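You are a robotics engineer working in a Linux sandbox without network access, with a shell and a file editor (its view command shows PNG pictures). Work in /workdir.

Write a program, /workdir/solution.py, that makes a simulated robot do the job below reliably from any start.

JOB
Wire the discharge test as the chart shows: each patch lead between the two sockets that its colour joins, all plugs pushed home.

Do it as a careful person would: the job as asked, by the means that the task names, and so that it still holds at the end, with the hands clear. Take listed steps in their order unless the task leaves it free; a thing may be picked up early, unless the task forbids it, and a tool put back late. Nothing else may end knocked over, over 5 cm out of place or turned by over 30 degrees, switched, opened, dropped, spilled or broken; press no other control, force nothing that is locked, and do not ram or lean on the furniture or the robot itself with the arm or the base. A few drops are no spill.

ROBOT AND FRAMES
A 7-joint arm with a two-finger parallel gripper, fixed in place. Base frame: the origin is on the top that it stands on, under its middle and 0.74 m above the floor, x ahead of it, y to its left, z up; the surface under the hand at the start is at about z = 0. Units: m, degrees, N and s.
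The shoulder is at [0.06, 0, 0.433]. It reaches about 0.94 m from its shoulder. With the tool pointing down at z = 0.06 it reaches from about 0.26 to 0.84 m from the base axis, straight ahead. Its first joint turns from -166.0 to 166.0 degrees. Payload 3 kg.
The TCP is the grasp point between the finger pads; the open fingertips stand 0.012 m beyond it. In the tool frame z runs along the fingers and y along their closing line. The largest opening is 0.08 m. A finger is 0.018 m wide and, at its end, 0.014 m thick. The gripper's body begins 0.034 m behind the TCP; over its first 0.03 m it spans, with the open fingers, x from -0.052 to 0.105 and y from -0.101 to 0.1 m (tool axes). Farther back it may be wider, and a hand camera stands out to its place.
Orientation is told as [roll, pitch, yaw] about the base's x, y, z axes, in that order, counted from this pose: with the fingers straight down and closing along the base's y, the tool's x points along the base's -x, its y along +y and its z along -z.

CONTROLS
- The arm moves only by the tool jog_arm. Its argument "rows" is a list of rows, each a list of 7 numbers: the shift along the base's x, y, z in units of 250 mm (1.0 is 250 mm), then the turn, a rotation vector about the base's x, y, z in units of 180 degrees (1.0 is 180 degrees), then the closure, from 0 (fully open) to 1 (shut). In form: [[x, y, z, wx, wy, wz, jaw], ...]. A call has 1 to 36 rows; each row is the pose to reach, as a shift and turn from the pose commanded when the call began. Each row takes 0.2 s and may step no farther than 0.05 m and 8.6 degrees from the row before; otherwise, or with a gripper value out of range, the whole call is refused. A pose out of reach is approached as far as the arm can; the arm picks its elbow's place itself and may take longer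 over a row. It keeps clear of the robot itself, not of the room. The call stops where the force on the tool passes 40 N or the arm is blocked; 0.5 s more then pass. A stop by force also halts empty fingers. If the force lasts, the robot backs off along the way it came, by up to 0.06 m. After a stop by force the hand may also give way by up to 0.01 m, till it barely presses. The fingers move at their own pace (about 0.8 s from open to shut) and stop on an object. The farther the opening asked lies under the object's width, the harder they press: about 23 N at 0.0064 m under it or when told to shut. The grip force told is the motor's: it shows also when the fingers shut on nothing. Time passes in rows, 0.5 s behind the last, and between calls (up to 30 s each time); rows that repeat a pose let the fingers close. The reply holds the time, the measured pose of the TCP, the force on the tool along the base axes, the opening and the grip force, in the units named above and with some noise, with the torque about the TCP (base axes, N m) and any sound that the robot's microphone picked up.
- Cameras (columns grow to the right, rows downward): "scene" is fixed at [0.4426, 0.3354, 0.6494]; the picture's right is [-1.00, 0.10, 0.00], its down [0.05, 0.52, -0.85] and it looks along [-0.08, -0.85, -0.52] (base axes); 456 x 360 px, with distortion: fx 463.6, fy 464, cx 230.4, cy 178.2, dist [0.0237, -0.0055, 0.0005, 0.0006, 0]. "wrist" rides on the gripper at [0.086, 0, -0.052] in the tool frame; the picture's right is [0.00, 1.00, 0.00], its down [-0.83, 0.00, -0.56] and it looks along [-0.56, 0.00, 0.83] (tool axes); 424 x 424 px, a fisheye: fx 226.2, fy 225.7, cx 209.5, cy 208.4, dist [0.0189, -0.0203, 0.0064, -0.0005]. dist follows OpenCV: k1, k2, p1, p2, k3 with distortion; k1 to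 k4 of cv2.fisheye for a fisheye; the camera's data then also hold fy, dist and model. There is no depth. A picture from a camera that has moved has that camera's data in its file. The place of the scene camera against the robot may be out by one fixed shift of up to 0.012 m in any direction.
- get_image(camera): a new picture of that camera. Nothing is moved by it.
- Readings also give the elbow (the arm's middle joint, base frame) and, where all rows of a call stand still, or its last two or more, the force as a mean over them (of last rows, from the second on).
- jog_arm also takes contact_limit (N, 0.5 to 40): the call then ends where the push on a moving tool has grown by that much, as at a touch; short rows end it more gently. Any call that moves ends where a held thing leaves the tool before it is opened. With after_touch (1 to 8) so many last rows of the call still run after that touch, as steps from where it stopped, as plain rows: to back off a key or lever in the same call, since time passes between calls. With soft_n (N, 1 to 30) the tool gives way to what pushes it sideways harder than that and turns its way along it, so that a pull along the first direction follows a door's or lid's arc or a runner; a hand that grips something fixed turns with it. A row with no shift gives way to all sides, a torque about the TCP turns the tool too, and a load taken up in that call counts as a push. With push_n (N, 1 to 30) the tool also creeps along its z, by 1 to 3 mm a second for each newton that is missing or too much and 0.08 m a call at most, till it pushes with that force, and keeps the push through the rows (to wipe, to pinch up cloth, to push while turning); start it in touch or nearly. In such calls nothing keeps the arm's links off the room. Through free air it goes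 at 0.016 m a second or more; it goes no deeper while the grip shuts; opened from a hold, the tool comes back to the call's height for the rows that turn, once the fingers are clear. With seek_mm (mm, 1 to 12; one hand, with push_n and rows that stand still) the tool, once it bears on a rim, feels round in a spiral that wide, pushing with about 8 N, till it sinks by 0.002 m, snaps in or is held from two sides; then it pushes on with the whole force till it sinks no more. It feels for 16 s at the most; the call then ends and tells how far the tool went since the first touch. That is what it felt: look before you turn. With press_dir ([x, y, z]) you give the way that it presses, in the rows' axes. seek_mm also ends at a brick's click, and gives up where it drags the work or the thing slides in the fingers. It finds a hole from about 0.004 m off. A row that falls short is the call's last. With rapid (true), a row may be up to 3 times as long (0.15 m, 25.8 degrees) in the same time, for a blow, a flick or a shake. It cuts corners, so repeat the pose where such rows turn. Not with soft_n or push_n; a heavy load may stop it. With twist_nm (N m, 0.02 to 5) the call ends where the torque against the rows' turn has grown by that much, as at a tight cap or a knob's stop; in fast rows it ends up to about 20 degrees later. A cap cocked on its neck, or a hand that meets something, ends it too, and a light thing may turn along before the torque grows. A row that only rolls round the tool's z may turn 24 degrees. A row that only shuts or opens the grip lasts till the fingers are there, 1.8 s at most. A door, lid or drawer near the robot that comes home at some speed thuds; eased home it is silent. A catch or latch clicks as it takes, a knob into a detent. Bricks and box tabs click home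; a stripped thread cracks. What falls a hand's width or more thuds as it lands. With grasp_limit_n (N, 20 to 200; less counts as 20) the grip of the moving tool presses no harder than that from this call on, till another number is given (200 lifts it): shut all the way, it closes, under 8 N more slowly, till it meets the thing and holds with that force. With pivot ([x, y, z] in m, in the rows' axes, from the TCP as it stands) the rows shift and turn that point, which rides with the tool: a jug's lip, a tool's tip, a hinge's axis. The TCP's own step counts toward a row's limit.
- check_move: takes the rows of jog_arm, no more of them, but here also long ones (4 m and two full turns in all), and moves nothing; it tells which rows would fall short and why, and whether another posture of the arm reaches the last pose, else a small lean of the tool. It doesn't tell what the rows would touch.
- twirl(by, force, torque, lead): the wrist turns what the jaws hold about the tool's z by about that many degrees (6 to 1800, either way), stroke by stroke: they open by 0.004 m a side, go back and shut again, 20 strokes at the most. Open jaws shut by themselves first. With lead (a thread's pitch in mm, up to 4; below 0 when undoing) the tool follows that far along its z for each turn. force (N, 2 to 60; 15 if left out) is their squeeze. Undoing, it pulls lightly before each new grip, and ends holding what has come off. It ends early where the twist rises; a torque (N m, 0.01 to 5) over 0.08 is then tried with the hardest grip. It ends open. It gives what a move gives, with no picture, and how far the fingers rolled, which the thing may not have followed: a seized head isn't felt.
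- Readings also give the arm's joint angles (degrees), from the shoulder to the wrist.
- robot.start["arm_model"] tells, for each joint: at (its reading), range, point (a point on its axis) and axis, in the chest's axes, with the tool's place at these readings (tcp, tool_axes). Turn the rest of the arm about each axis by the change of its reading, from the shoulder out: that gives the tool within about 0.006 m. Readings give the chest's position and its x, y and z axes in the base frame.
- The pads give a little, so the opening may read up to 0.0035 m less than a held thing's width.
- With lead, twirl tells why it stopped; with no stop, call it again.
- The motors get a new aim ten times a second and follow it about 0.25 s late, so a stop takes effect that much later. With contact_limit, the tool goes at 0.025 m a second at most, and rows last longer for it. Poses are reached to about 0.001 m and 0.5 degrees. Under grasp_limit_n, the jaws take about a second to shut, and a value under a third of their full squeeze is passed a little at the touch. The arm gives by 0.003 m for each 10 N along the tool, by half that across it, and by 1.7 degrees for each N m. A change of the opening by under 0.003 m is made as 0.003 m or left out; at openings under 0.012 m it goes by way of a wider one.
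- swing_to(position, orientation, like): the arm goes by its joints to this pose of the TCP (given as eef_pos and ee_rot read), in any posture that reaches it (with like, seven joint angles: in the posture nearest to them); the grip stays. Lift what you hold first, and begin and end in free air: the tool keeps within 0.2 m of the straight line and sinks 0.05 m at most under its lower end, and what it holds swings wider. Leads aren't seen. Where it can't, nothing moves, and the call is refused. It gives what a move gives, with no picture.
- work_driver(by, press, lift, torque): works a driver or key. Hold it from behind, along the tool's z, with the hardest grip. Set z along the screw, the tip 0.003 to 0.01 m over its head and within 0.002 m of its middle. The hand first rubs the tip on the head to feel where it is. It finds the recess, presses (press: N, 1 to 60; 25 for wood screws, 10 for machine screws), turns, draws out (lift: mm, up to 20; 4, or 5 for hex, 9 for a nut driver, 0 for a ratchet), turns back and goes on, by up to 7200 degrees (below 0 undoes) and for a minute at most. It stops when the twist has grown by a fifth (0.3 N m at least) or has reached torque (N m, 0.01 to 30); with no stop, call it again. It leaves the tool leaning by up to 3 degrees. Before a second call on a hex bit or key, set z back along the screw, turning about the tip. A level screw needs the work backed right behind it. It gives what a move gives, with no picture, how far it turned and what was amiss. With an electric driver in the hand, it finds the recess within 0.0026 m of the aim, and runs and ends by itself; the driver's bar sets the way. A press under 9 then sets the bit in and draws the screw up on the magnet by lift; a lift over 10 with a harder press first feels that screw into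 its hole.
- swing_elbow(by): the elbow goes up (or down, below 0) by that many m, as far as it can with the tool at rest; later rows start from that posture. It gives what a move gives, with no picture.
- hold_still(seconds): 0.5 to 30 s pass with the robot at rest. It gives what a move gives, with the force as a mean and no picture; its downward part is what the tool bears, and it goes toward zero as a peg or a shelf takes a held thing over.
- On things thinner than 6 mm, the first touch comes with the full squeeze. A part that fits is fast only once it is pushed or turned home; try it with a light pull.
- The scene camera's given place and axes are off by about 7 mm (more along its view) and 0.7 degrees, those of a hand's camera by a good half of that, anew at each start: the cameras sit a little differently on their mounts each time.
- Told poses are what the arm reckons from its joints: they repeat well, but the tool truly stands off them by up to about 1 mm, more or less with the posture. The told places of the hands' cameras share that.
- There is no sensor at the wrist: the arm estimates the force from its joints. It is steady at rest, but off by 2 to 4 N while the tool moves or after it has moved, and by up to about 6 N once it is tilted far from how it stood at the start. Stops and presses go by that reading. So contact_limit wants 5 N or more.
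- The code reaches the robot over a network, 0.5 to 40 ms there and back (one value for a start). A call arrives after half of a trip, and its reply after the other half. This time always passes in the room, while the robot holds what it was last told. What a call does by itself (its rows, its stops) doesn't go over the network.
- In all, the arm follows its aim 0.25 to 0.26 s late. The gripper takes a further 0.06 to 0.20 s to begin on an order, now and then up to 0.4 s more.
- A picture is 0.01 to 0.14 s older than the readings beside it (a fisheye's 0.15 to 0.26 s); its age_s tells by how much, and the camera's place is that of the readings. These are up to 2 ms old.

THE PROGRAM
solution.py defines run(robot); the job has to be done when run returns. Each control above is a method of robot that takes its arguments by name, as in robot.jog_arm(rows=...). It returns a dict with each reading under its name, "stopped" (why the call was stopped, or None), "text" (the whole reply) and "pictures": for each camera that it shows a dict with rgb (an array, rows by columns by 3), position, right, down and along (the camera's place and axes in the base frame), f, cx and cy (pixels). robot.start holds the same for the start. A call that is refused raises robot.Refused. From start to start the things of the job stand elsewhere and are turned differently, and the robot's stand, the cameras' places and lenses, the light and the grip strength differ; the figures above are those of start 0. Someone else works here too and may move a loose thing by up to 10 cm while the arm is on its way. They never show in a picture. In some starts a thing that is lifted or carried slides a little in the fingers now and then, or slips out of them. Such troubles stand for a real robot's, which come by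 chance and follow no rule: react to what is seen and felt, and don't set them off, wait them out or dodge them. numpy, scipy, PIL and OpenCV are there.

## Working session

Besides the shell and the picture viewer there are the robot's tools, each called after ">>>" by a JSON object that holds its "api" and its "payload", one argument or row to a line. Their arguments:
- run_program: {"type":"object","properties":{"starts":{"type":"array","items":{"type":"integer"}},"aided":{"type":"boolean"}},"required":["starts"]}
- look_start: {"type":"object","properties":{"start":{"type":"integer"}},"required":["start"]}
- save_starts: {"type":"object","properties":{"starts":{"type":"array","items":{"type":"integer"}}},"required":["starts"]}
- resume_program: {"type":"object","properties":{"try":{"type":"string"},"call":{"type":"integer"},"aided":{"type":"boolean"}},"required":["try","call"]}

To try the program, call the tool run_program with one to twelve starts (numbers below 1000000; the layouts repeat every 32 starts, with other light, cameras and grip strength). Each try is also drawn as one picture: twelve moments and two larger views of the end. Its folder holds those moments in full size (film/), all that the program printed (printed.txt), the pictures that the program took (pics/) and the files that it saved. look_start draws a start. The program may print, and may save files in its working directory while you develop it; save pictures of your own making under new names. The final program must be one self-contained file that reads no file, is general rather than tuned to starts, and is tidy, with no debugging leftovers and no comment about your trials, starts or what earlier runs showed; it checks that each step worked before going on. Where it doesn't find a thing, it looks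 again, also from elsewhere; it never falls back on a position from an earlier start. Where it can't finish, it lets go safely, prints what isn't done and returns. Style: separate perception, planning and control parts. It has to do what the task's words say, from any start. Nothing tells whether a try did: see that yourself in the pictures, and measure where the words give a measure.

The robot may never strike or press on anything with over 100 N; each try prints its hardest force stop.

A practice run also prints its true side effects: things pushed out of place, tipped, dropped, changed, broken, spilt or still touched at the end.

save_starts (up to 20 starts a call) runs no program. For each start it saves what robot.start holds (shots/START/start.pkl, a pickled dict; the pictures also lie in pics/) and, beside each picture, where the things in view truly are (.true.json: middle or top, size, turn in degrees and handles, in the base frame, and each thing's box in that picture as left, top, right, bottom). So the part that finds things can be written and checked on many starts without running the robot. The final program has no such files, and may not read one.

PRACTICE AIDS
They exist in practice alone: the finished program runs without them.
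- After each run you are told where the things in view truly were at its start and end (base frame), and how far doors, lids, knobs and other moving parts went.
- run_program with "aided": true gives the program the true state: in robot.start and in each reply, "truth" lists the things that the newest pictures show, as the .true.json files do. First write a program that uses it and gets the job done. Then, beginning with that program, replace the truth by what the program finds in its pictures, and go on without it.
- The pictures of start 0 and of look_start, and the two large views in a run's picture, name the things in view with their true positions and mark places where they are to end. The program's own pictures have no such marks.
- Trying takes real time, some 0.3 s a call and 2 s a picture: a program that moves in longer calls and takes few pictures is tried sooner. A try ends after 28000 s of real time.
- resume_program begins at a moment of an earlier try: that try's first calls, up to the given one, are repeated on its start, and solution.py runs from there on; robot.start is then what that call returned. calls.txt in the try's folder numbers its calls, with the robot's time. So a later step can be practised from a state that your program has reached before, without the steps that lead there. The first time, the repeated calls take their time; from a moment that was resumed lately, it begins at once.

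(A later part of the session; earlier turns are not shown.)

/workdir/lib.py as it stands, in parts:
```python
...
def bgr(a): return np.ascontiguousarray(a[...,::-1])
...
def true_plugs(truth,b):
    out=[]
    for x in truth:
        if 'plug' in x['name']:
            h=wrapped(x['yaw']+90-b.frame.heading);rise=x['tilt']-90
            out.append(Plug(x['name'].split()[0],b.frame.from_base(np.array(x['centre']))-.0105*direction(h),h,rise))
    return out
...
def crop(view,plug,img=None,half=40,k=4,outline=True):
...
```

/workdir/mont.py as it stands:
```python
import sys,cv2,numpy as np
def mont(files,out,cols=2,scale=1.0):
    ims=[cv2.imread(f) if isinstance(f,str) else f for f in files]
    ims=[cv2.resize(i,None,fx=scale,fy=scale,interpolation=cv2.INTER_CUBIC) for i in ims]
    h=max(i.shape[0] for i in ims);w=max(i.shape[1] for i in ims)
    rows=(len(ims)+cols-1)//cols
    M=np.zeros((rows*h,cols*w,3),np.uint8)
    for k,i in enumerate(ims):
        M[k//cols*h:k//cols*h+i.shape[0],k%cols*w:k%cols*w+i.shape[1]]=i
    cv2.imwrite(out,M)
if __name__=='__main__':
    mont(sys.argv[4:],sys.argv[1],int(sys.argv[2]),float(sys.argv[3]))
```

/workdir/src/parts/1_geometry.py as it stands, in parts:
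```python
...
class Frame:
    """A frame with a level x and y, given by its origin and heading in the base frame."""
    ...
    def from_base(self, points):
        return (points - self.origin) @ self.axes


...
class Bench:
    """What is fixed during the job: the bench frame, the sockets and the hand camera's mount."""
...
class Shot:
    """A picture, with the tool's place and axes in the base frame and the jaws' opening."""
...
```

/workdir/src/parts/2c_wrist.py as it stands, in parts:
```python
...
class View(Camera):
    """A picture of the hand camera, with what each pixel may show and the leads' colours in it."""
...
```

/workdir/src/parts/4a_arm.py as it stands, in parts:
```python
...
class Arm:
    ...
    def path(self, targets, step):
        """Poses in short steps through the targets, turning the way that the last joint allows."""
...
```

>>> {"api": "run_program", "payload": {
  "starts": [0,5],
  "aided": true
}}

```text
start 0: the program ran to its end; ended at 2581 s after 1765 calls; force stops 1, the hardest at 40 N; side effects: none; picture: runs/014_start0/film.png
truly, at the start (base frame, m): red patch lead middle [0.294, -0.288, 0.003]; red banana plug middle [0.21, -0.348, 0.007], turned 107.0 degrees; red banana plug middle [0.191, -0.287, 0.007], turned 107.0 degrees; yellow patch lead middle [0.519, -0.354, 0.004]; yellow banana plug middle [0.462, -0.449, 0.007], turned 138.0 degrees; yellow banana plug middle [0.434, -0.391, 0.007], turned 136.0 degrees; blue patch lead middle [0.415, -0.335, 0.006]; blue banana plug middle [0.345, -0.402, 0.007], turned 112.0 degrees; blue banana plug middle [0.306, -0.346, 0.007], turned 109.0 degrees; black patch lead middle [0.396, -0.343, 0.002]; black banana plug middle [0.106,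 -0.27, 0.007], turned 134.0 degrees; black banana plug middle [0.462, -0.635, 0.007], turned 134.0 degrees; wiring chart middle [0.041, -0.587, 0.133], turned 131.0 degrees
truly, at the end (base frame, m): red patch lead middle [0.488, -0.391, 0.018]; red banana plug middle [0.464, -0.471, 0.009], turned 131.0 degrees; red banana plug middle [0.427, -0.326, 0.009], turned -103.0 degrees; yellow patch lead middle [0.334, -0.341, 0.005]; yellow banana plug middle [0.242, -0.419, 0.007], turned 121.0 degrees; yellow banana plug middle [0.244, -0.323, 0.007], turned 110.0 degrees; blue patch lead middle [0.248, -0.258, 0.005]; blue banana plug middle [0.305, -0.335, 0.007], turned -172.0 degrees; blue banana plug middle [0.215, -0.372, 0.007], turned 176.0 degrees; black patch lead middle [0.332, -0.323, 0.018]; black banana plug middle [0.137, -0.327, 0.012], turned -170.0 degrees; black banana plug middle [0.361, -0.279, 0.007], turned 39.0 degrees; wiring chart middle [0.041, -0.587, 0.133], turned 131.0 degrees
Not done: the red, yellow, blue, black lead(s). steps 72 setbacks 29 t 2581 cpu 299

start 5: the program ran to its end; ended at 1913 s after 1294 calls; force stops 0; side effects: none; picture: runs/014_start5/film.png
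truly, at the start (base frame, m): red patch lead middle [0.212, 0.38, 0.003]; red banana plug middle [0.296, 0.32, 0.007], turned -144.0 degrees; red banana plug middle [0.244, 0.282, 0.007], turned -144.0 degrees; yellow patch lead middle [0.408, 0.534, 0.003]; yellow banana plug middle [0.511, 0.531, 0.007], turned -110.0 degrees; yellow banana plug middle [0.49, 0.471, 0.007], turned -110.0 degrees; blue patch lead middle [0.304, 0.397, 0.003]; blue banana plug middle [0.401, 0.364, 0.007], turned -127.0 degrees; blue banana plug middle [0.363, 0.312, 0.007], turned -127.0 degrees; black patch lead middle [0.329, 0.545, 0.002]; black banana plug middle [0.185, 0.284, 0.007], turned -150.0 degrees; black banana plug middle [0.627, 0.538, 0.007], turned -150.0 degrees; wiring chart middle [0.621, 0.162, 0.133], turned -136.0 degrees
truly, at the end (base frame, m): red patch lead middle [0.412, 0.471, 0.003]; red banana plug middle [0.504, 0.515, 0.007], turned -93.0 degrees; red banana plug middle [0.509, 0.402, 0.007], turned -112.0 degrees; yellow patch lead middle [0.39, 0.389, 0.026]; yellow banana plug middle [0.481, 0.343, 0.036], turned -135.0 degrees; yellow banana plug middle [0.435, 0.297, 0.036], turned -135.0 degrees; blue patch lead middle [0.302, 0.3, 0.022]; blue banana plug middle [0.392, 0.255, 0.036], turned -135.0 degrees; blue banana plug middle [0.346, 0.209, 0.036], turned -135.0 degrees; black patch lead middle [0.296, 0.423, 0.006]; black banana plug middle [0.304, 0.167, 0.036], turned -135.0 degrees; black banana plug middle [0.597, 0.483, 0.007], turned -122.0 degrees; wiring chart middle [0.621, 0.162, 0.133], turned -136.0 degrees
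Not done: the red, yellow, blue, black lead(s). steps 90 setbacks 74 t 1913 cpu 174
```

```bash
cd /workdir; head -70 runs/014_start5/log.txt | cut -c1-260
```

```text
[25 t30 p12] wiring {'red': [1, 2], 'yellow': [3, 4], 'blue': [5, 6], 'black': [0, 7]}
[31 t38 p15] survey 3 red[-131, -113, 6]h-9 red[-141, -176, 6]h-10 yel[-100, 125, 7]h26 yel[-128, 183, 7]h26 blu[-88, -11, 7]h9 blu[-79, -74, 7]h8 bla[-51, 276, 6]h-13 bla[-183, -217, 4]h-15
[31 t38 p15] STEP bla[-183, -217, 4]h-15 s0.80 grasp [-185, -216] y-25 o28 c0.1 -> socket 7 cost 1.1
[40 t53 p17]   held [  4.8  -1.  -12.6] r-0.1 h-0.2 s0.93 guess [  2.1   0.  -12.3] true [-0.3  0.  -9.2] 0 0
[46 t62 p17]   slide True [14.   0.6 -2.1] [-4.  3. -6.] roll0 pitch-0
[56 t73 p17]    ! ['heard: snap'] [-42, -218, 44] [-8.  2.  2.] 0.0081
[65 t84 p20] survey 3 red[-140, -176, 6]h-10 red[-131, -113, 6]h-9 yel[-100, 125, 7]h26 yel[-127, 183, 7]h26 blu[-78, -74, 7]h8 blu[-88, -10, 7]h9 bla[-50, 276, 6]h-13
[65 t84 p20] STEP bla[-50, 276, 6]h-13 s0.98 grasp [-234, 237] y68 o16 c1.8 -> [-182, 44] y68 CORD cost 3.6
[82 t118 p24] survey 3 red[-131, -113, 6]h-9 red[-141, -176, 6]h-9 yel[-100, 125, 7]h26 yel[-119, 167, 8]h20 blu[-87, -11, 7]h9 blu[-78, -74, 7]h8 bla[-86, 234, 5]h50
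[82 t118 p24] STEP bla[-86, 234, 5]h50 s0.91 grasp [-87, 232] y40 o28 c0.1 -> socket 0 cost 1.1
[91 t134 p26]   held [  5.7  -1.  -11.9] r1.2 h1.6 s0.94 guess [  2.4   0.  -11.5] true [ 1.1 -0.5 -8.8] 1 1
[97 t143 p26]   slide True [11.4  0.5 -1.8] [-8.  4. -5.] roll0 pitch1
[125 t176 p29] survey 3 red[-130, -113, 6]h-11 red[-141, -177, 6]h-10 yel[-100, 125, 7]h26 yel[-120, 167, 8]h19 blu[-88, -11, 7]h9 blu[-78, -74, 7]h8
[125 t176 p29] STEP red[-130, -113, 6]h-11 s0.99 grasp [-132, -112] y-11 o25 c0.0 -> [-192, 0] y0 cost 2.0
[142 t203 p33] survey 3 red[-154, -155, 6]h-29 red[-188, -1, 6]h22 yel[-100, 125, 7]h26 yel[-120, 167, 8]h19 blu[-88, -11, 6]h10 blu[-78, -74, 6]h8
[142 t203 p33] STEP red[-154, -155, 6]h-29 s0.99 grasp [-156, -154] y-29 o25 c0.0 -> [-192, -62] y0 cost 0.7
[159 t229 p37] survey 3 red[-191, -64, 6]h2 red[-189, 1, 6]h8 yel[-100, 125, 7]h26 yel[-120, 167, 8]h19 blu[-78, -74, 7]h8 blu[-88, -11, 7]h10
[159 t229 p37] STEP blu[-78, -74, 7]h8 s0.97 grasp [-80, -74] y8 o25 c0.0 -> socket 6 cost 2.5
[168 t244 p39]   held [  3.3  -1.  -10.7] r-2.6 h-0.4 s0.93 guess [ 2.2  0.  -9.6] true [ 0.2 -0.8 -9.7] 0 0
[174 t253 p39]   slide True [14.1  1.  -2. ] [-5.  3. -6.] roll0 pitch-3
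[184 t264 p39]    ! ['heard: snap'] [-42, -157, 43] [-9.  0.  1.] 0.0081
[193 t276 p42] survey 3 red[-159, -104, 5]h-6 red[-189, 1, 6]h7 yel[-100, 125, 7]h26 yel[-119, 167, 8]h19 blu[-86, -15, 6]h33
[193 t276 p42] STEP red[-159, -104, 5]h-6 s0.99 grasp [-161, -104] y-6 o25 c0.2 -> [-192, -62] y0 cost 1.3
[210 t302 p46] survey 3 red[-190, -64, 6]h1 red[-189, 0, 6]h8 yel[-100, 125, 7]h26 yel[-120, 167, 8]h19 blu[-83, -16, 7]h46
[210 t302 p46] STEP blu[-83, -16, 7]h46 s0.96 grasp [-84, -18] y36 o28 c0.1 -> socket 5 cost 1.1
[219 t317 p48]   held [  4.5  -0.9 -10.8] r-2.3 h1.2 s0.89 guess [ 2.6  0.  -9.7] true [ 3.3 -0.3 -9.7] 0 1
[225 t326 p48]   slide True [12.7  0.6 -1.4] [-5.  2. -6.] roll0 pitch-2
[236 t338 p48]    ! ['heard: snap'] [-42, -92, 44] [-9. -0. -0.] 0.0081
[245 t350 p51] survey 3 red[-190, -64, 6]h1 red[-188, 0, 6]h8 yel[-100, 125, 7]h26 yel[-119, 167, 8]h19
[245 t350 p51] STEP yel[-100, 125, 7]h26 s0.96 grasp [-102, 125] y26 o25 c0.0 -> [-87, 31] y0 cost 4.1
[254 t364 p52]    ! ["stopped in row 7: the force on the tool changed by as much as was asked; the commanded pose now lies on the row's line, as far along as the tool got"] [-88, 32, 17] [-0.  1.  1.] 0.0121
[262 t375 p55] survey 3 red[-190, -64, 6]h2 red[-188, 0, 6]h8 yel[-84, 31, 7]h0 yel[-114, 165, 7]h39r2
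[262 t375 p55] STEP yel[-114, 165, 7]h39r2 s0.95 grasp [-116, 164] y39 o19 c0.1 -> [-112, 94] y0 cost 3.3
[279 t401 p59] survey 3 red[-190, -64, 6]h2 red[-188, 0, 6]h8 yel[-84, 32, 7]h-1 yel[-108, 92, 7]h1
[279 t401 p59] STEP yel[-84, 32, 7]h-1 s0.96 grasp [-86, 32] y-1 o25 c0.0 -> socket 4 cost 2.1
[288 t416 p61]   held [  2.3  -1.1 -10.3] r-3.4 h-0.3 s0.95 guess [ 1.8  0.  -9.3] true [ 0.3 -0.1 -9.5] -1 0
[294 t424 p61]   slide True [13.2  0.6 -2. ] [-6.  5. -7.] roll0 pitch-3
[305 t437 p61]    ! ['heard: snap'] [-41, -32, 45] [-9.  0. -0.] 0.0081
[314 t448 p64] survey 3 red[-169, -10, 6]h2 red[-190, -65, 6]h4 yel[-103, 87, 7]h37
[314 t448 p64] STEP yel[-103, 87, 7]h37 s0.96 grasp [-105, 85] y37 o25 c0.0 -> socket 3 cost 1.0
[323 t463 p66]   held [  3.   -0.7 -10.3] r-2.7 h1.2 s0.93 guess [ 1.7  0.  -9.3] true [ 1.4 -0.1 -9.2] 0 0
[329 t472 p66]   slide True [13.2  0.5 -1.2] [-6.  5. -5.] roll0 pitch-3
[342 t486 p66]    ! ['heard: snap'] [-41, 33, 45] [-13.   1.   2.] 0.0081
[351 t498 p69] survey 3 red[-190, -65, 6]h5 red[-166, -8, 6]h-1r3
[351 t498 p69] STEP red[-166, -8, 6]h-1r3 s0.93 grasp [-168, -8] y-1 o25 c0.0 -> [-162, 94] y0 cost 5.3
[368 t522 p73] survey 3 red[-159, 93, 7]h1 red[-181, -56, 6]h-42
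[368 t522 p73] STEP red[-181, -56, 6]h-42 s0.96 grasp [-183, -54] y-42 o25 c0.2 -> [-192, 31] y0 cost 4.3
[385 t548 p77] survey 3 red[-160, 92, 6]h2 red[-190, 30, 6]h-0
[385 t548 p77] STEP red[-160, 92, 6]h2 s0.98 grasp [-162, 91] y2 o25 c0.0 -> [-137, 156] y0 cost 3.1
[402 t575 p81] survey 3 red[-135, 155, 8]h-0 red[-183, 33, 7]h-38
[402 t575 p81] STEP red[-183, 33, 7]h-38 s0.92 grasp [-185, 34] y-38 o25 c0.0 -> socket 2 cost 2.0
[411 t589 p83]   held [  2.8  -1.2 -10. ] r-3.9 h-0.5 s0.94 guess [ 2.4  0.  -8.2] true [-0.3 -1.3 -8.5] -2 0
[417 t598 p83]   slide True [ 3.3 -0.7  0.6] [-23.  -1.   1.] roll0 pitch-4
[445 t631 p86] survey 3 red[-37, 91, 7]h23r2
[445 t631 p86] STEP red[-37, 91, 7]h23r2 s0.99 grasp [-114, 51] y29 o16 c2.7 -> [-224, 51] y29 CORD cost 3.5
[449 t636 p87]    ! ["stopped in row 7: the force on the tool changed by as much as was asked; the commanded pose now lies on the row's line, as far along as the tool got"] [-114, 52, 16] [0. 1. 2.] 0.0158
[449 t638 p87] PRINT Setback: something was in the fingers' way
[456 t646 p90] survey 3 red[-37, 91, 7]h23r2
[456 t646 p90] STEP red[-37, 91, 7]h23r2 s0.99 grasp [-132, 42] y32 o16 c2.9 -> [-212, 42] y32 CORD cost 3.6
[460 t651 p91]    ! ["stopped in row 7: the force on the tool changed by as much as was asked; the commanded pose now lies on the row's line, as far along as the tool got"] [-131, 43, 16] [1. 0. 1.] 0.0158
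[460 t653 p91] PRINT Setback: something was in the fingers' way
[467 t661 p94] survey 3 red[-37, 91, 7]h23r2
[467 t661 p94] STEP red[-37, 91, 7]h23r2 s0.99 grasp [-150, 30] y17 o16 c3.1 -> [-178, 136] y17 CORD cost 3.8
[471 t666 p95]    ! ["stopped in row 7: the force on the tool changed by as much as was asked; the commanded pose now lies on the row's line, as far along as the tool got"] [-151, 30, 16] [-1. -0.  3.] 0.0161
[471 t668 p95] PRINT Setback: something was in the fingers' way
[478 t676 p98] survey 3 red[-37, 90, 8]h23r2
[478 t676 p98] STEP red[-37, 90, 8]h23r2 s0.99 grasp [-132, 39] y213 o16 c3.8 -> [-132, 239] y213 CORD cost 3.7
[483 t686 p99]    ! ["stopped in row 7: the force on the tool changed by as much as was asked; the commanded pose now lies on the row's line, as far along as the tool got"] [-132, 40, 16] [ 0. -0.  2.] 0.0158
[483 t688 p99] PRINT Setback: something was in the fingers' way
[491 t701 p102] survey 3 red[-37, 90, 8]h23r3
```

```bash
cd /workdir; head -60 runs/014_start0/log.txt | cut -c1-260
```

```text
[25 t34 p12] wiring {'red': [1, 2], 'yellow': [3, 4], 'blue': [5, 6], 'black': [0, 7]}
[31 t41 p15] survey 3 red[-65, -102, 6]h-28 red[-95, -158, 6]h-28 yel[-174, 144, 8]h4 yel[-195, 82, 7]h1 blu[-123, 32, 7]h-23 blu[-135, -36, 6]h-26 bla[-47, -235, 4]h-1 bla[-42, 275, 6]h-0
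[31 t41 p15] STEP bla[-42, 275, 6]h-0 s0.94 grasp [-44, 275] y-0 o25 c0.0 -> socket 0 cost 1.0
[40 t58 p17]   held [  4.4   0.9 -11.8] r-1.0 h-1.0 s0.97 guess [  2.1   0.  -10.4] true [ 0.7 -0.6 -9.4] 0 0
[46 t67 p17]   slide True [6.  0.1 0. ] [-18.  -4.   2.] roll0 pitch-1
[74 t100 p20] survey 3 red[-65, -102, 6]h-28 red[-95, -158, 6]h-28 yel[-195, 82, 7]h1 yel[-180, 142, 8]h1 blu[-123, 32, 7]h-23 blu[-135, -36, 6]h-26 bla[-47, -235, 4]h-1
[74 t100 p20] STEP bla[-47, -235, 4]h-1 s0.98 grasp [-189, -222] y-33 o16 c1.3 -> [-241, -29] y-33 CORD cost 3.6
[93 t133 p24] survey 3 red[-96, -158, 6]h-30 red[-66, -102, 7]h-27 yel[-180, 144, 6]h-2 yel[-196, 84, 5]h-0r2 blu[-124, 32, 7]h-22 blu[-136, -36, 7]h-25 bla[-179, -113, 10]h-51r-21   BAD bla[-179, -113, 10]h-51r-21s0.80 true bla[-169, -129, 11]h114r-21
[93 t133 p24] STEP bla[-179, -113, 10]h-51r-21 s0.80 grasp [-180, -111] y-51 o25 c0.0 -> socket 7 cost 1.0
[99 t146 p25] PRINT Setback: the jaws stand at 16.9 mm
[109 t154 p29] gaps {}
[115 t160 p32] survey 3 red[-96, -158, 7]h-30 red[-66, -101, 6]h-24r-2 yel[-181, 144, 7]h5 yel[-195, 83, 6]h-1r3 blu[-123, 32, 6]h-24r3 blu[-136, -36, 6]h-25 bla[-180, -113, 9]h-57r-11 bla[-316, -68, 6]h-149   BAD bla[-180, -113, 9]h-57r-11s0.82 true bla[-169,
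[115 t160 p32] STEP bla[-180, -113, 9]h-57r-11 s0.82 grasp [-181, -111] y-67 o28 c0.8 -> socket 7 cost 1.8
[117 t164 p32] PRINT Setback: the arm didn't reach its aim
[127 t172 p36] gaps {}
[147 t190 p46] survey 10 red[-66, -102, 7]h-27 red[-96, -158, 7]h-30 blu[-124, 32, 7]h-22 blu[-136, -35, 8]h-25 bla[-179, -113, 9]h-45r-16 bla[-45, -471, 6]h0   BAD bla[-179, -113, 9]h-45r-16s0.74 true bla[-169, -129, 11]h117r-21 bla[-45, -471, 6]h0s0.00 true 
[147 t190 p46] STEP bla[-179, -113, 9]h-45r-16 s0.74 grasp [-181, -111] y-35 o28 c1.5 -> socket 0 cost 2.5
[153 t205 p47] PRINT Setback: the jaws stand at 16.2 mm
[163 t213 p51] gaps {}
[185 t234 p61] survey 10 red[-96, -157, 8]h-32 red[-66, -101, 11]h-29 blu[-123, -39, 6]h0 blu[-147, -36, 6]h0 bla[-185, -111, 8]h-25 bla[-66, -468, 6]h0   BAD blu[-123, -39, 6]h0s0.00 true blu[-135, -36, 7]h-26 blu[-147, -36, 6]h0s0.00 true blu[-135, -36, 7]h-
[185 t234 p61] STEP bla[-185, -111, 8]h-25 s0.84 grasp [-186, -110] y-25 o25 c2.1 -> socket 0 cost 3.1
[187 t239 p61] PRINT Setback: the arm didn't reach its aim
[198 t248 p65] gaps {}
[218 t266 p75] survey 10 red[-66, -102, 7]h-27 red[-96, -158, 7]h-32 blu[-136, -36, 7]h-26 blu[-124, 32, 7]h-23 bla[-184, -110, 8]h137r12 bla[-36, -471, 6]h0   BAD bla[-184, -110, 8]h137r12s0.78 true bla[-169, -128, 11]h123r-21 bla[-36, -471, 6]h0s0.00 true bl
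[218 t266 p75] STEP bla[-184, -110, 8]h137r12 s0.78 grasp [-246, -78] y-21 o16 c0.7 -> [-281, -113] y-21 CORD cost 3.5
[221 t275 p76] PRINT Setback: the cord isn't where it was seen
[230 t284 p79] survey 3 red[-96, -158, 6]h-32 red[-66, -102, 6]h-27 yel[-181, 142, 7]h-2 yel[-196, 83, 6]h-0r2 blu[-124, 32, 5]h-23 blu[-136, -35, 6]h-25 bla[-182, -112, 9]h-40r-19 bla[-270, -31, 4]h39   BAD bla[-182, -112, 9]h-40r-19s0.84 true bla[-169, -128,
[230 t284 p79] STEP bla[-270, -31, 4]h39 s0.62 grasp [-272, -32] y39 o25 c0.0 -> socket 0 cost 1.0
[233 t293 p80] PRINT Setback: the plug isn't where it was seen
[242 t302 p84] gaps {}
[248 t311 p87] survey 3 red[-96, -158, 6]h-32 red[-66, -102, 7]h-28 yel[-180, 143, 7]h0 yel[-195, 82, 7]h1 blu[-123, 32, 7]h-23 blu[-136, -36, 6]h-26 bla[-208, -77, 6]h-59r-5 bla[-37, 218, 6]h-194r3   BAD bla[-208, -77, 6]h-59r-5s0.84 true bla[-198, -95, 10]h1
[248 t311 p87] STEP bla[-208, -77, 6]h-59r-5 s0.84 grasp [-209, -76] y-59 o25 c0.0 -> socket 7 cost 1.0
[257 t328 p89]   held [ 5.9  0.8 -7. ] r4.1 h-0.7 s0.84 guess [  2.2   0.  -10.8] true [21.  -0.3 -5.8] -3 180
[263 t338 p89]   slide True [12.5 -1.   0.9] [-8. -4.  3.] roll0 pitch4
[291 t371 p92] survey 3 red[-66, -101, 6]h-28 red[-95, -157, 6]h-32 yel[-180, 143, 8]h0 yel[-195, 83, 7]h1 blu[-123, 32, 7]h-23 blu[-135, -35, 7]h-26 bla[-32, -220, 5]h-10r2
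[291 t371 p92] STEP bla[-32, -220, 5]h-10r2 s0.96 grasp [-105, -207] y9 o16 c1.2 -> [-246, -66] y9 CORD cost 3.6
[308 t404 p96] survey 3 red[-68, -101, 6]h-32 red[-175, -153, 6]h-56r3 yel[-180, 143, 8]h0 yel[-195, 83, 7]h1 blu[-123, 32, 7]h-23 blu[-135, -34, 6]h-28 bla[-180, -71, 5]h21
[308 t404 p96] STEP bla[-180, -71, 5]h21 s0.90 grasp [-182, -72] y21 o25 c0.0 -> socket 0 cost 1.0
[317 t422 p98]   held [  7.6   1.  -11. ] r11.6 h0.2 s0.96 guess [  2.7   0.  -12.3] true [ 3.1 -0.5 -9.8] 1 0
[317 t422 p98] PRINT Setback: the plug lies badly in the fingers
[320 t428 p98]    ! ["stopped in row 8: the force on the tool changed by as much as was asked; the commanded pose now lies on the row's line, as far along as the tool got"] [-183, -73, 17] [-1. -2. -0.] 0.0123
[330 t441 p102] gaps {}
[336 t450 p105] survey 3 red[-68, -101, 6]h-32 red[-175, -154, 6]h-57r3 yel[-180, 143, 7]h-1 yel[-195, 82, 7]h1 blu[-123, 32, 6]h-23 blu[-135, -34, 5]h-28 bla[-184, -70, 5]h14r-5 bla[-30, 216, 5]h-18   BAD bla[-184, -70, 5]h14r-5s0.86 true bla[-184, -71, 10]h1
[336 t450 p105] STEP bla[-184, -70, 5]h14r-5 s0.86 grasp [-186, -70] y4 o28 c0.8 -> socket 7 cost 1.8
[341 t460 p106] PRINT Setback: the jaws stand at 17.0 mm
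[351 t472 p110] gaps {}
[357 t480 p113] survey 3 red[-69, -101, 7]h-32 red[-174, -154, 7]h-57r3 yel[-180, 143, 8]h-1 yel[-195, 82, 8]h1 blu[-123, 31, 7]h-23 blu[-136, -34, 6]h-29 bla[-182, -70, 6]h5r-7 bla[-31, 216, 5]h-18
[357 t480 p113] STEP bla[-182, -70, 6]h5r-7 s0.87 grasp [-184, -70] y-5 o28 c1.5 -> socket 7 cost 2.5
[362 t490 p114] PRINT Setback: the jaws stand at 17.0 mm
[372 t502 p118] gaps {}
[378 t510 p121] survey 3 red[-68, -101, 6]h-32 red[-175, -154, 6]h-57r3 yel[-180, 143, 7]h-1 yel[-195, 82, 7]h1 blu[-123, 32, 6]h-23 blu[-135, -34, 6]h-28 bla[-182, -69, 6]h-3r-7 bla[-30, 216, 5]h-18
[378 t510 p121] STEP bla[-182, -69, 6]h-3r-7 s0.84 grasp [-184, -69] y-13 o28 c2.2 -> socket 7 cost 3.2
[383 t520 p122] PRINT Setback: the jaws stand at 17.1 mm
[393 t532 p126] gaps {}
[399 t540 p129] survey 3 red[-68, -101, 7]h-32 red[-174, -154, 6]h-57r3 yel[-180, 143, 8]h-1 yel[-195, 82, 7]h1 blu[-123, 32, 7]h-23 blu[-135, -34, 6]h-28 bla[-184, -67, 4]h-13r-5 bla[-31, 216, 5]h-18
[399 t540 p129] STEP bla[-184, -67, 4]h-13r-5 s0.87 grasp [-237, -60] y17 o16 c0.5 -> [-267, -60] y17 CORD cost 3.5
[414 t566 p133] survey 3 red[-69, -101, 7]h-32 red[-174, -154, 6]h-57r3 yel[-195, 82, 8]h1 yel[-180, 143, 8]h-1 blu[-123, 32, 7]h-23 blu[-135, -34, 7]h-28 bla[-213, -54, 6]h2r-14 bla[-30, 216, 6]h-18
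[414 t566 p133] STEP bla[-213, -54, 6]h2r-14 s0.77 grasp [-215, -54] y2 o25 c0.2 -> socket 7 cost 1.2
[419 t577 p134] PRINT Setback: the jaws stand at 16.3 mm
[429 t588 p138] gaps {}
```

```bash
cd /workdir; cat >> lib.py <<'E'
import json,os
class Run:
    def __init__(s,name):
        s.d=glob.glob(f'runs/{name}')[0];b,s.meta,s.surveys=pickle.load(open(s.d+'/meta.pkl','rb'))
        s.bench=Bench(Frame(b[0][0],b[0][1],b[1]),b[2],b[3])
    def shot(s,p):
        "p counts from 1 as in the log"
        n,pic,tcp,ax,op,tr=s.meta[p-1];f=glob.glob(f'{s.d}/pics/{n:03d}_*.png')[0]
        return Shot({**pic,'rgb':cv2.imread(f)[...,::-1].copy()},tcp,ax,op)
    def view(s,p): return View(s.shot(p),s.bench)
    def truth(s,p): return true_plugs(s.meta[p-1][5] or [],s.bench)
    def tcp(s,p): return s.bench.frame.from_base(s.meta[p-1][2])
def mm(v): return np.round(np.array(v)*1000,1).tolist()
def pd(p): return f"{p.colour[:3]}{mm(p.centre)}h{p.heading:.0f}r{p.rise:.0f}s{p.score:.2f}"
E
ls runs/014_start5/pics | sed -n 30,40p; python3 - <<'E'
exec(open('lib.py').read())
R=Run('014_start5');R0=Run('014_start0')
ims=[]
for r,p in ((R,17),(R,26),(R,39),(R,83),(R0,17),(R0,98)):
    v=r.view(p);t=r.tcp(p);q=min(r.truth(p),key=lambda q:np.linalg.norm(q.centre-t))
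    q=replace(q,centre=np.array([t[0]+.002,t[1],q.centre[2]]))
    ims.append(crop(v,q,half=55,k=4))
mont(ims,'v/a.png',3,1)
mont([bgr(R0.view(p).rgb) for p in (18,21,22,23,24,25)],'v/b.png',3,1.2)
E
```

```text
032_wrist.png
035_wrist.json
035_wrist.png
037_wrist.json
037_wrist.png
040_wrist.json
040_wrist.png
048_wrist.json
048_wrist.png
074_wrist.json
074_wrist.pngTraceback (most recent call last):
  File "<stdin>", line 5, in <module>
  File "<string>", line 45, in view
  File "<string>", line 43, in shot
IndexError: list index out of range
```

View /workdir/v/a.png

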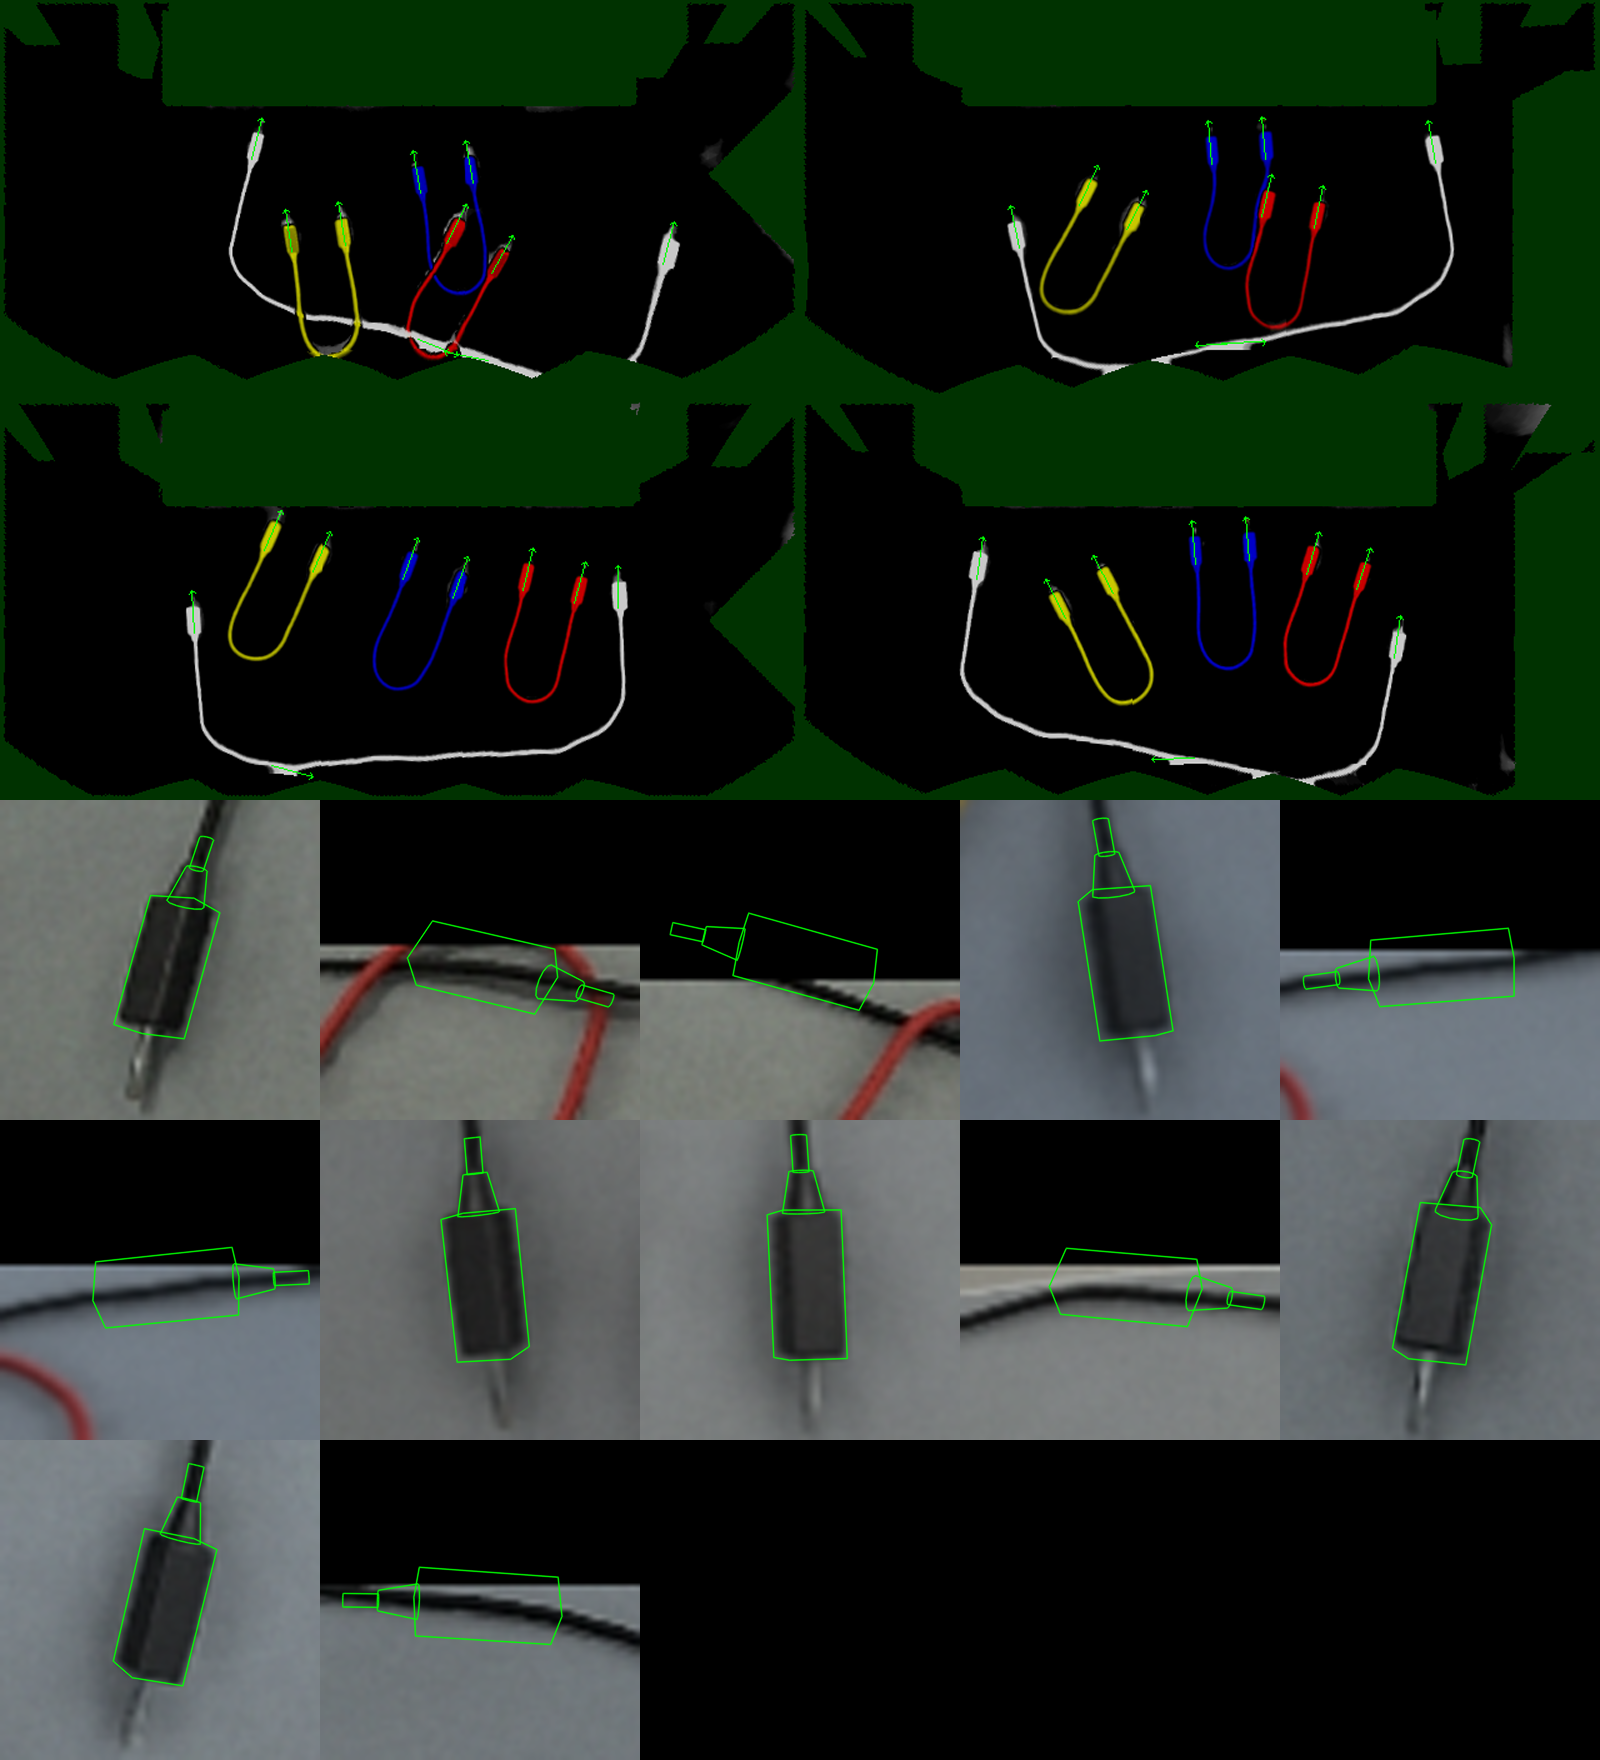

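View /workdir/v/b.png

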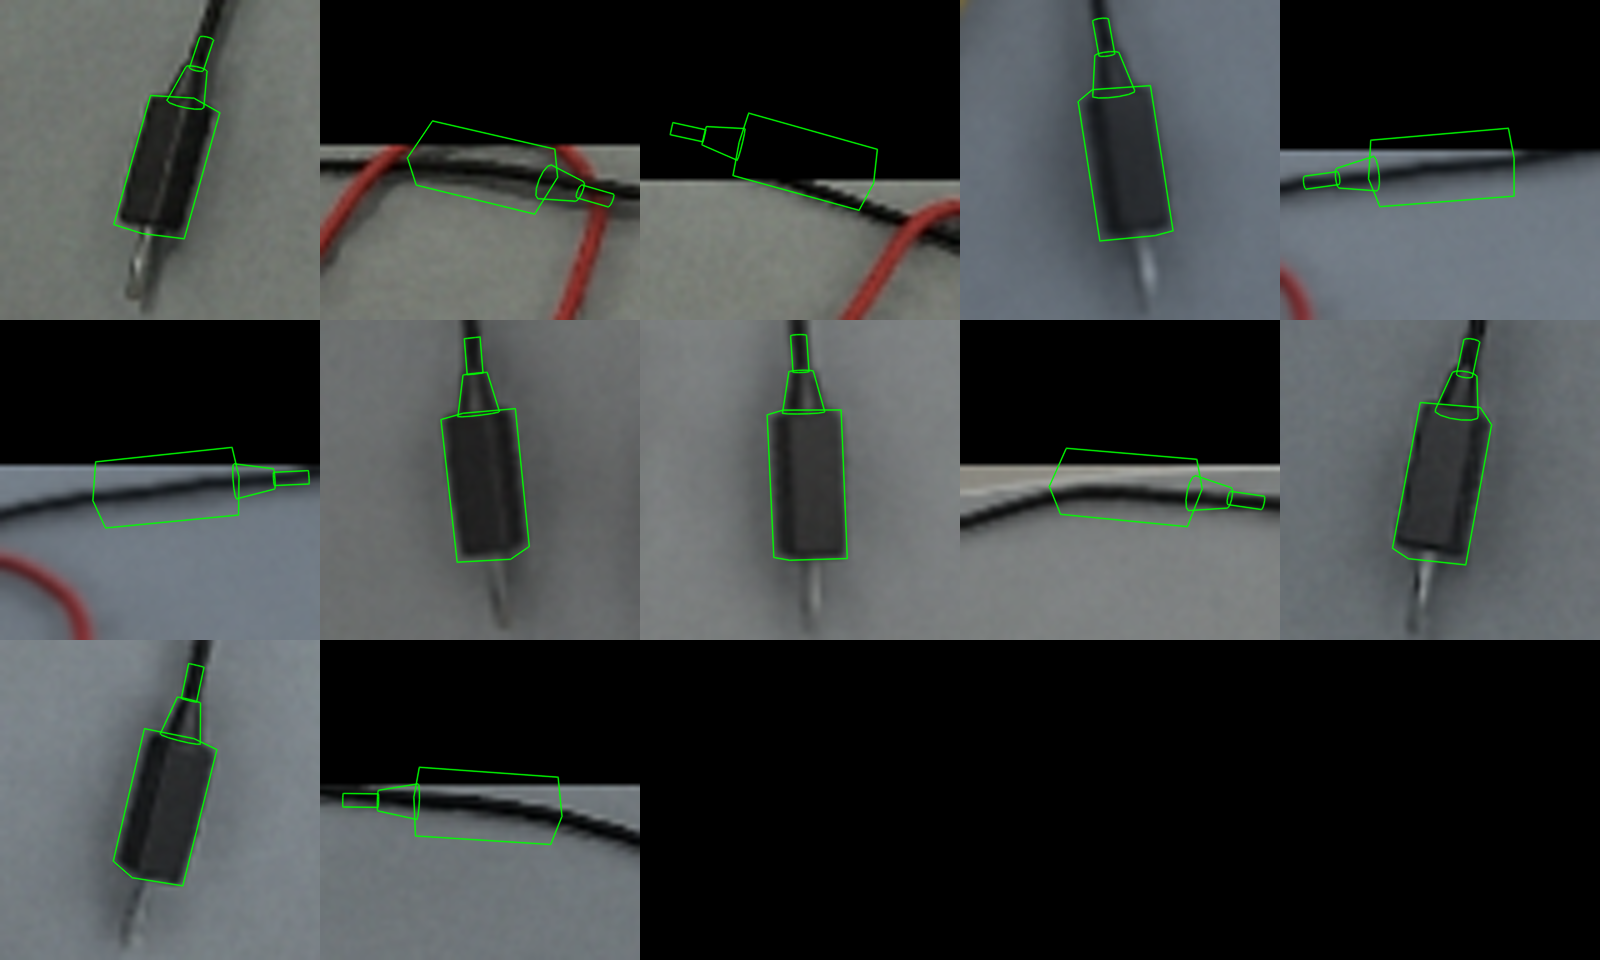

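```bash
cd /workdir; ls runs/014_start5/pics/*.png | wc -l; ls runs/014_start5/pics/*.png | xargs -n1 basename | tr '\n' ' ' | cut -c1-1200; echo; ls runs/014_start5; python3 - <<'E'
exec(open('lib.py').read())
R=Run('014_start5');print(len(R.meta),[m[0] for m in R.meta[:40]])
E
```

```text
381
000_scene.png 000_wrist.png 003_wrist.png 006_wrist.png 008_wrist.png 011_wrist.png 013_wrist.png 015_wrist.png 018_wrist.png 020_wrist.png 022_wrist.png 025_wrist.png 027_wrist.png 030_wrist.png 032_wrist.png 035_wrist.png 037_wrist.png 040_wrist.png 048_wrist.png 074_wrist.png 077_wrist.png 079_wrist.png 082_wrist.png 096_wrist.png 098_wrist.png 1002_wrist.png 1004_wrist.png 1006_wrist.png 1009_wrist.png 1015_wrist.png 1017_wrist.png 1019_wrist.png 101_wrist.png 1021_wrist.png 1026_wrist.png 1028_wrist.png 1030_wrist.png 1032_wrist.png 1038_wrist.png 103_wrist.png 1040_wrist.png 1042_wrist.png 1044_wrist.png 1049_wrist.png 1051_wrist.png 1053_wrist.png 1056_wrist.png 1062_wrist.png 1064_wrist.png 1066_wrist.png 1069_wrist.png 1075_wrist.png 1077_wrist.png 1079_wrist.png 1082_wrist.png 1087_wrist.png 1089_wrist.png 1091_wrist.png 1093_wrist.png 1098_wrist.png 1100_wrist.png 1102_wrist.png 1104_wrist.png 1109_wrist.png 1111_wrist.png 1113_wrist.png 1115_wrist.png 1120_wrist.png 1122_wrist.png 1124_wrist.png 1126_wrist.png 112_wrist.png 1131_wrist.png 1133_wrist.png 1135_wrist.png 1138_wrist.png 1145_wrist.png 1147_wrist.png 1149_wrist.png 1151_wrist.png 1156_wrist.png 1158_wrist.pn

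calls.txt
film
film.png
log.txt
meta.pkl
pics
printed.txt
solution.py
379 [3, 5, 7, 9, 11, 13, 15, 17, 19, 21, 23, 25, 27, 29, 31, 33, 40, 61, 63, 65, 67, 78, 80, 82, 84, 91, 121, 123, 125, 127, 138, 140, 142, 144, 155, 157, 159, 161, 168, 189]
```

```bash
cd /workdir; python3 - <<'E'
s=open('lib.py').read()
s=s.replace("f=glob.glob(f'{s.d}/pics/{n:03d}_*.png')[0]","f=s.files[p-1]").replace("        s.bench=Bench(Frame(b[0]","        s.files=sorted(glob.glob(s.d+'/pics/*.png'),key=lambda f:int(os.path.basename(f).split('_')[0]))[2:]\n        s.bench=Bench(Frame(b[0]")
open('lib.py','w').write(s)
E
python3 - <<'E'
exec(open('lib.py').read())
R=Run('014_start5');R0=Run('014_start0')
ims=[]
for r,p in ((R,17),(R,26),(R,39),(R,83),(R0,17),(R0,98)):
    v=r.view(p);t=r.tcp(p);q=min(r.truth(p),key=lambda q:np.linalg.norm(q.centre-t))
    q=replace(q,centre=np.array([t[0]+.002,t[1],q.centre[2]]))
    ims.append(crop(v,q,half=55,k=4))
mont(ims,'v/a.png',3,1)
mont([bgr(R0.view(p).rgb) for p in (18,21,22,23,24,25)],'v/b.png',3,1.1)
E
```

```text
(no output)
```

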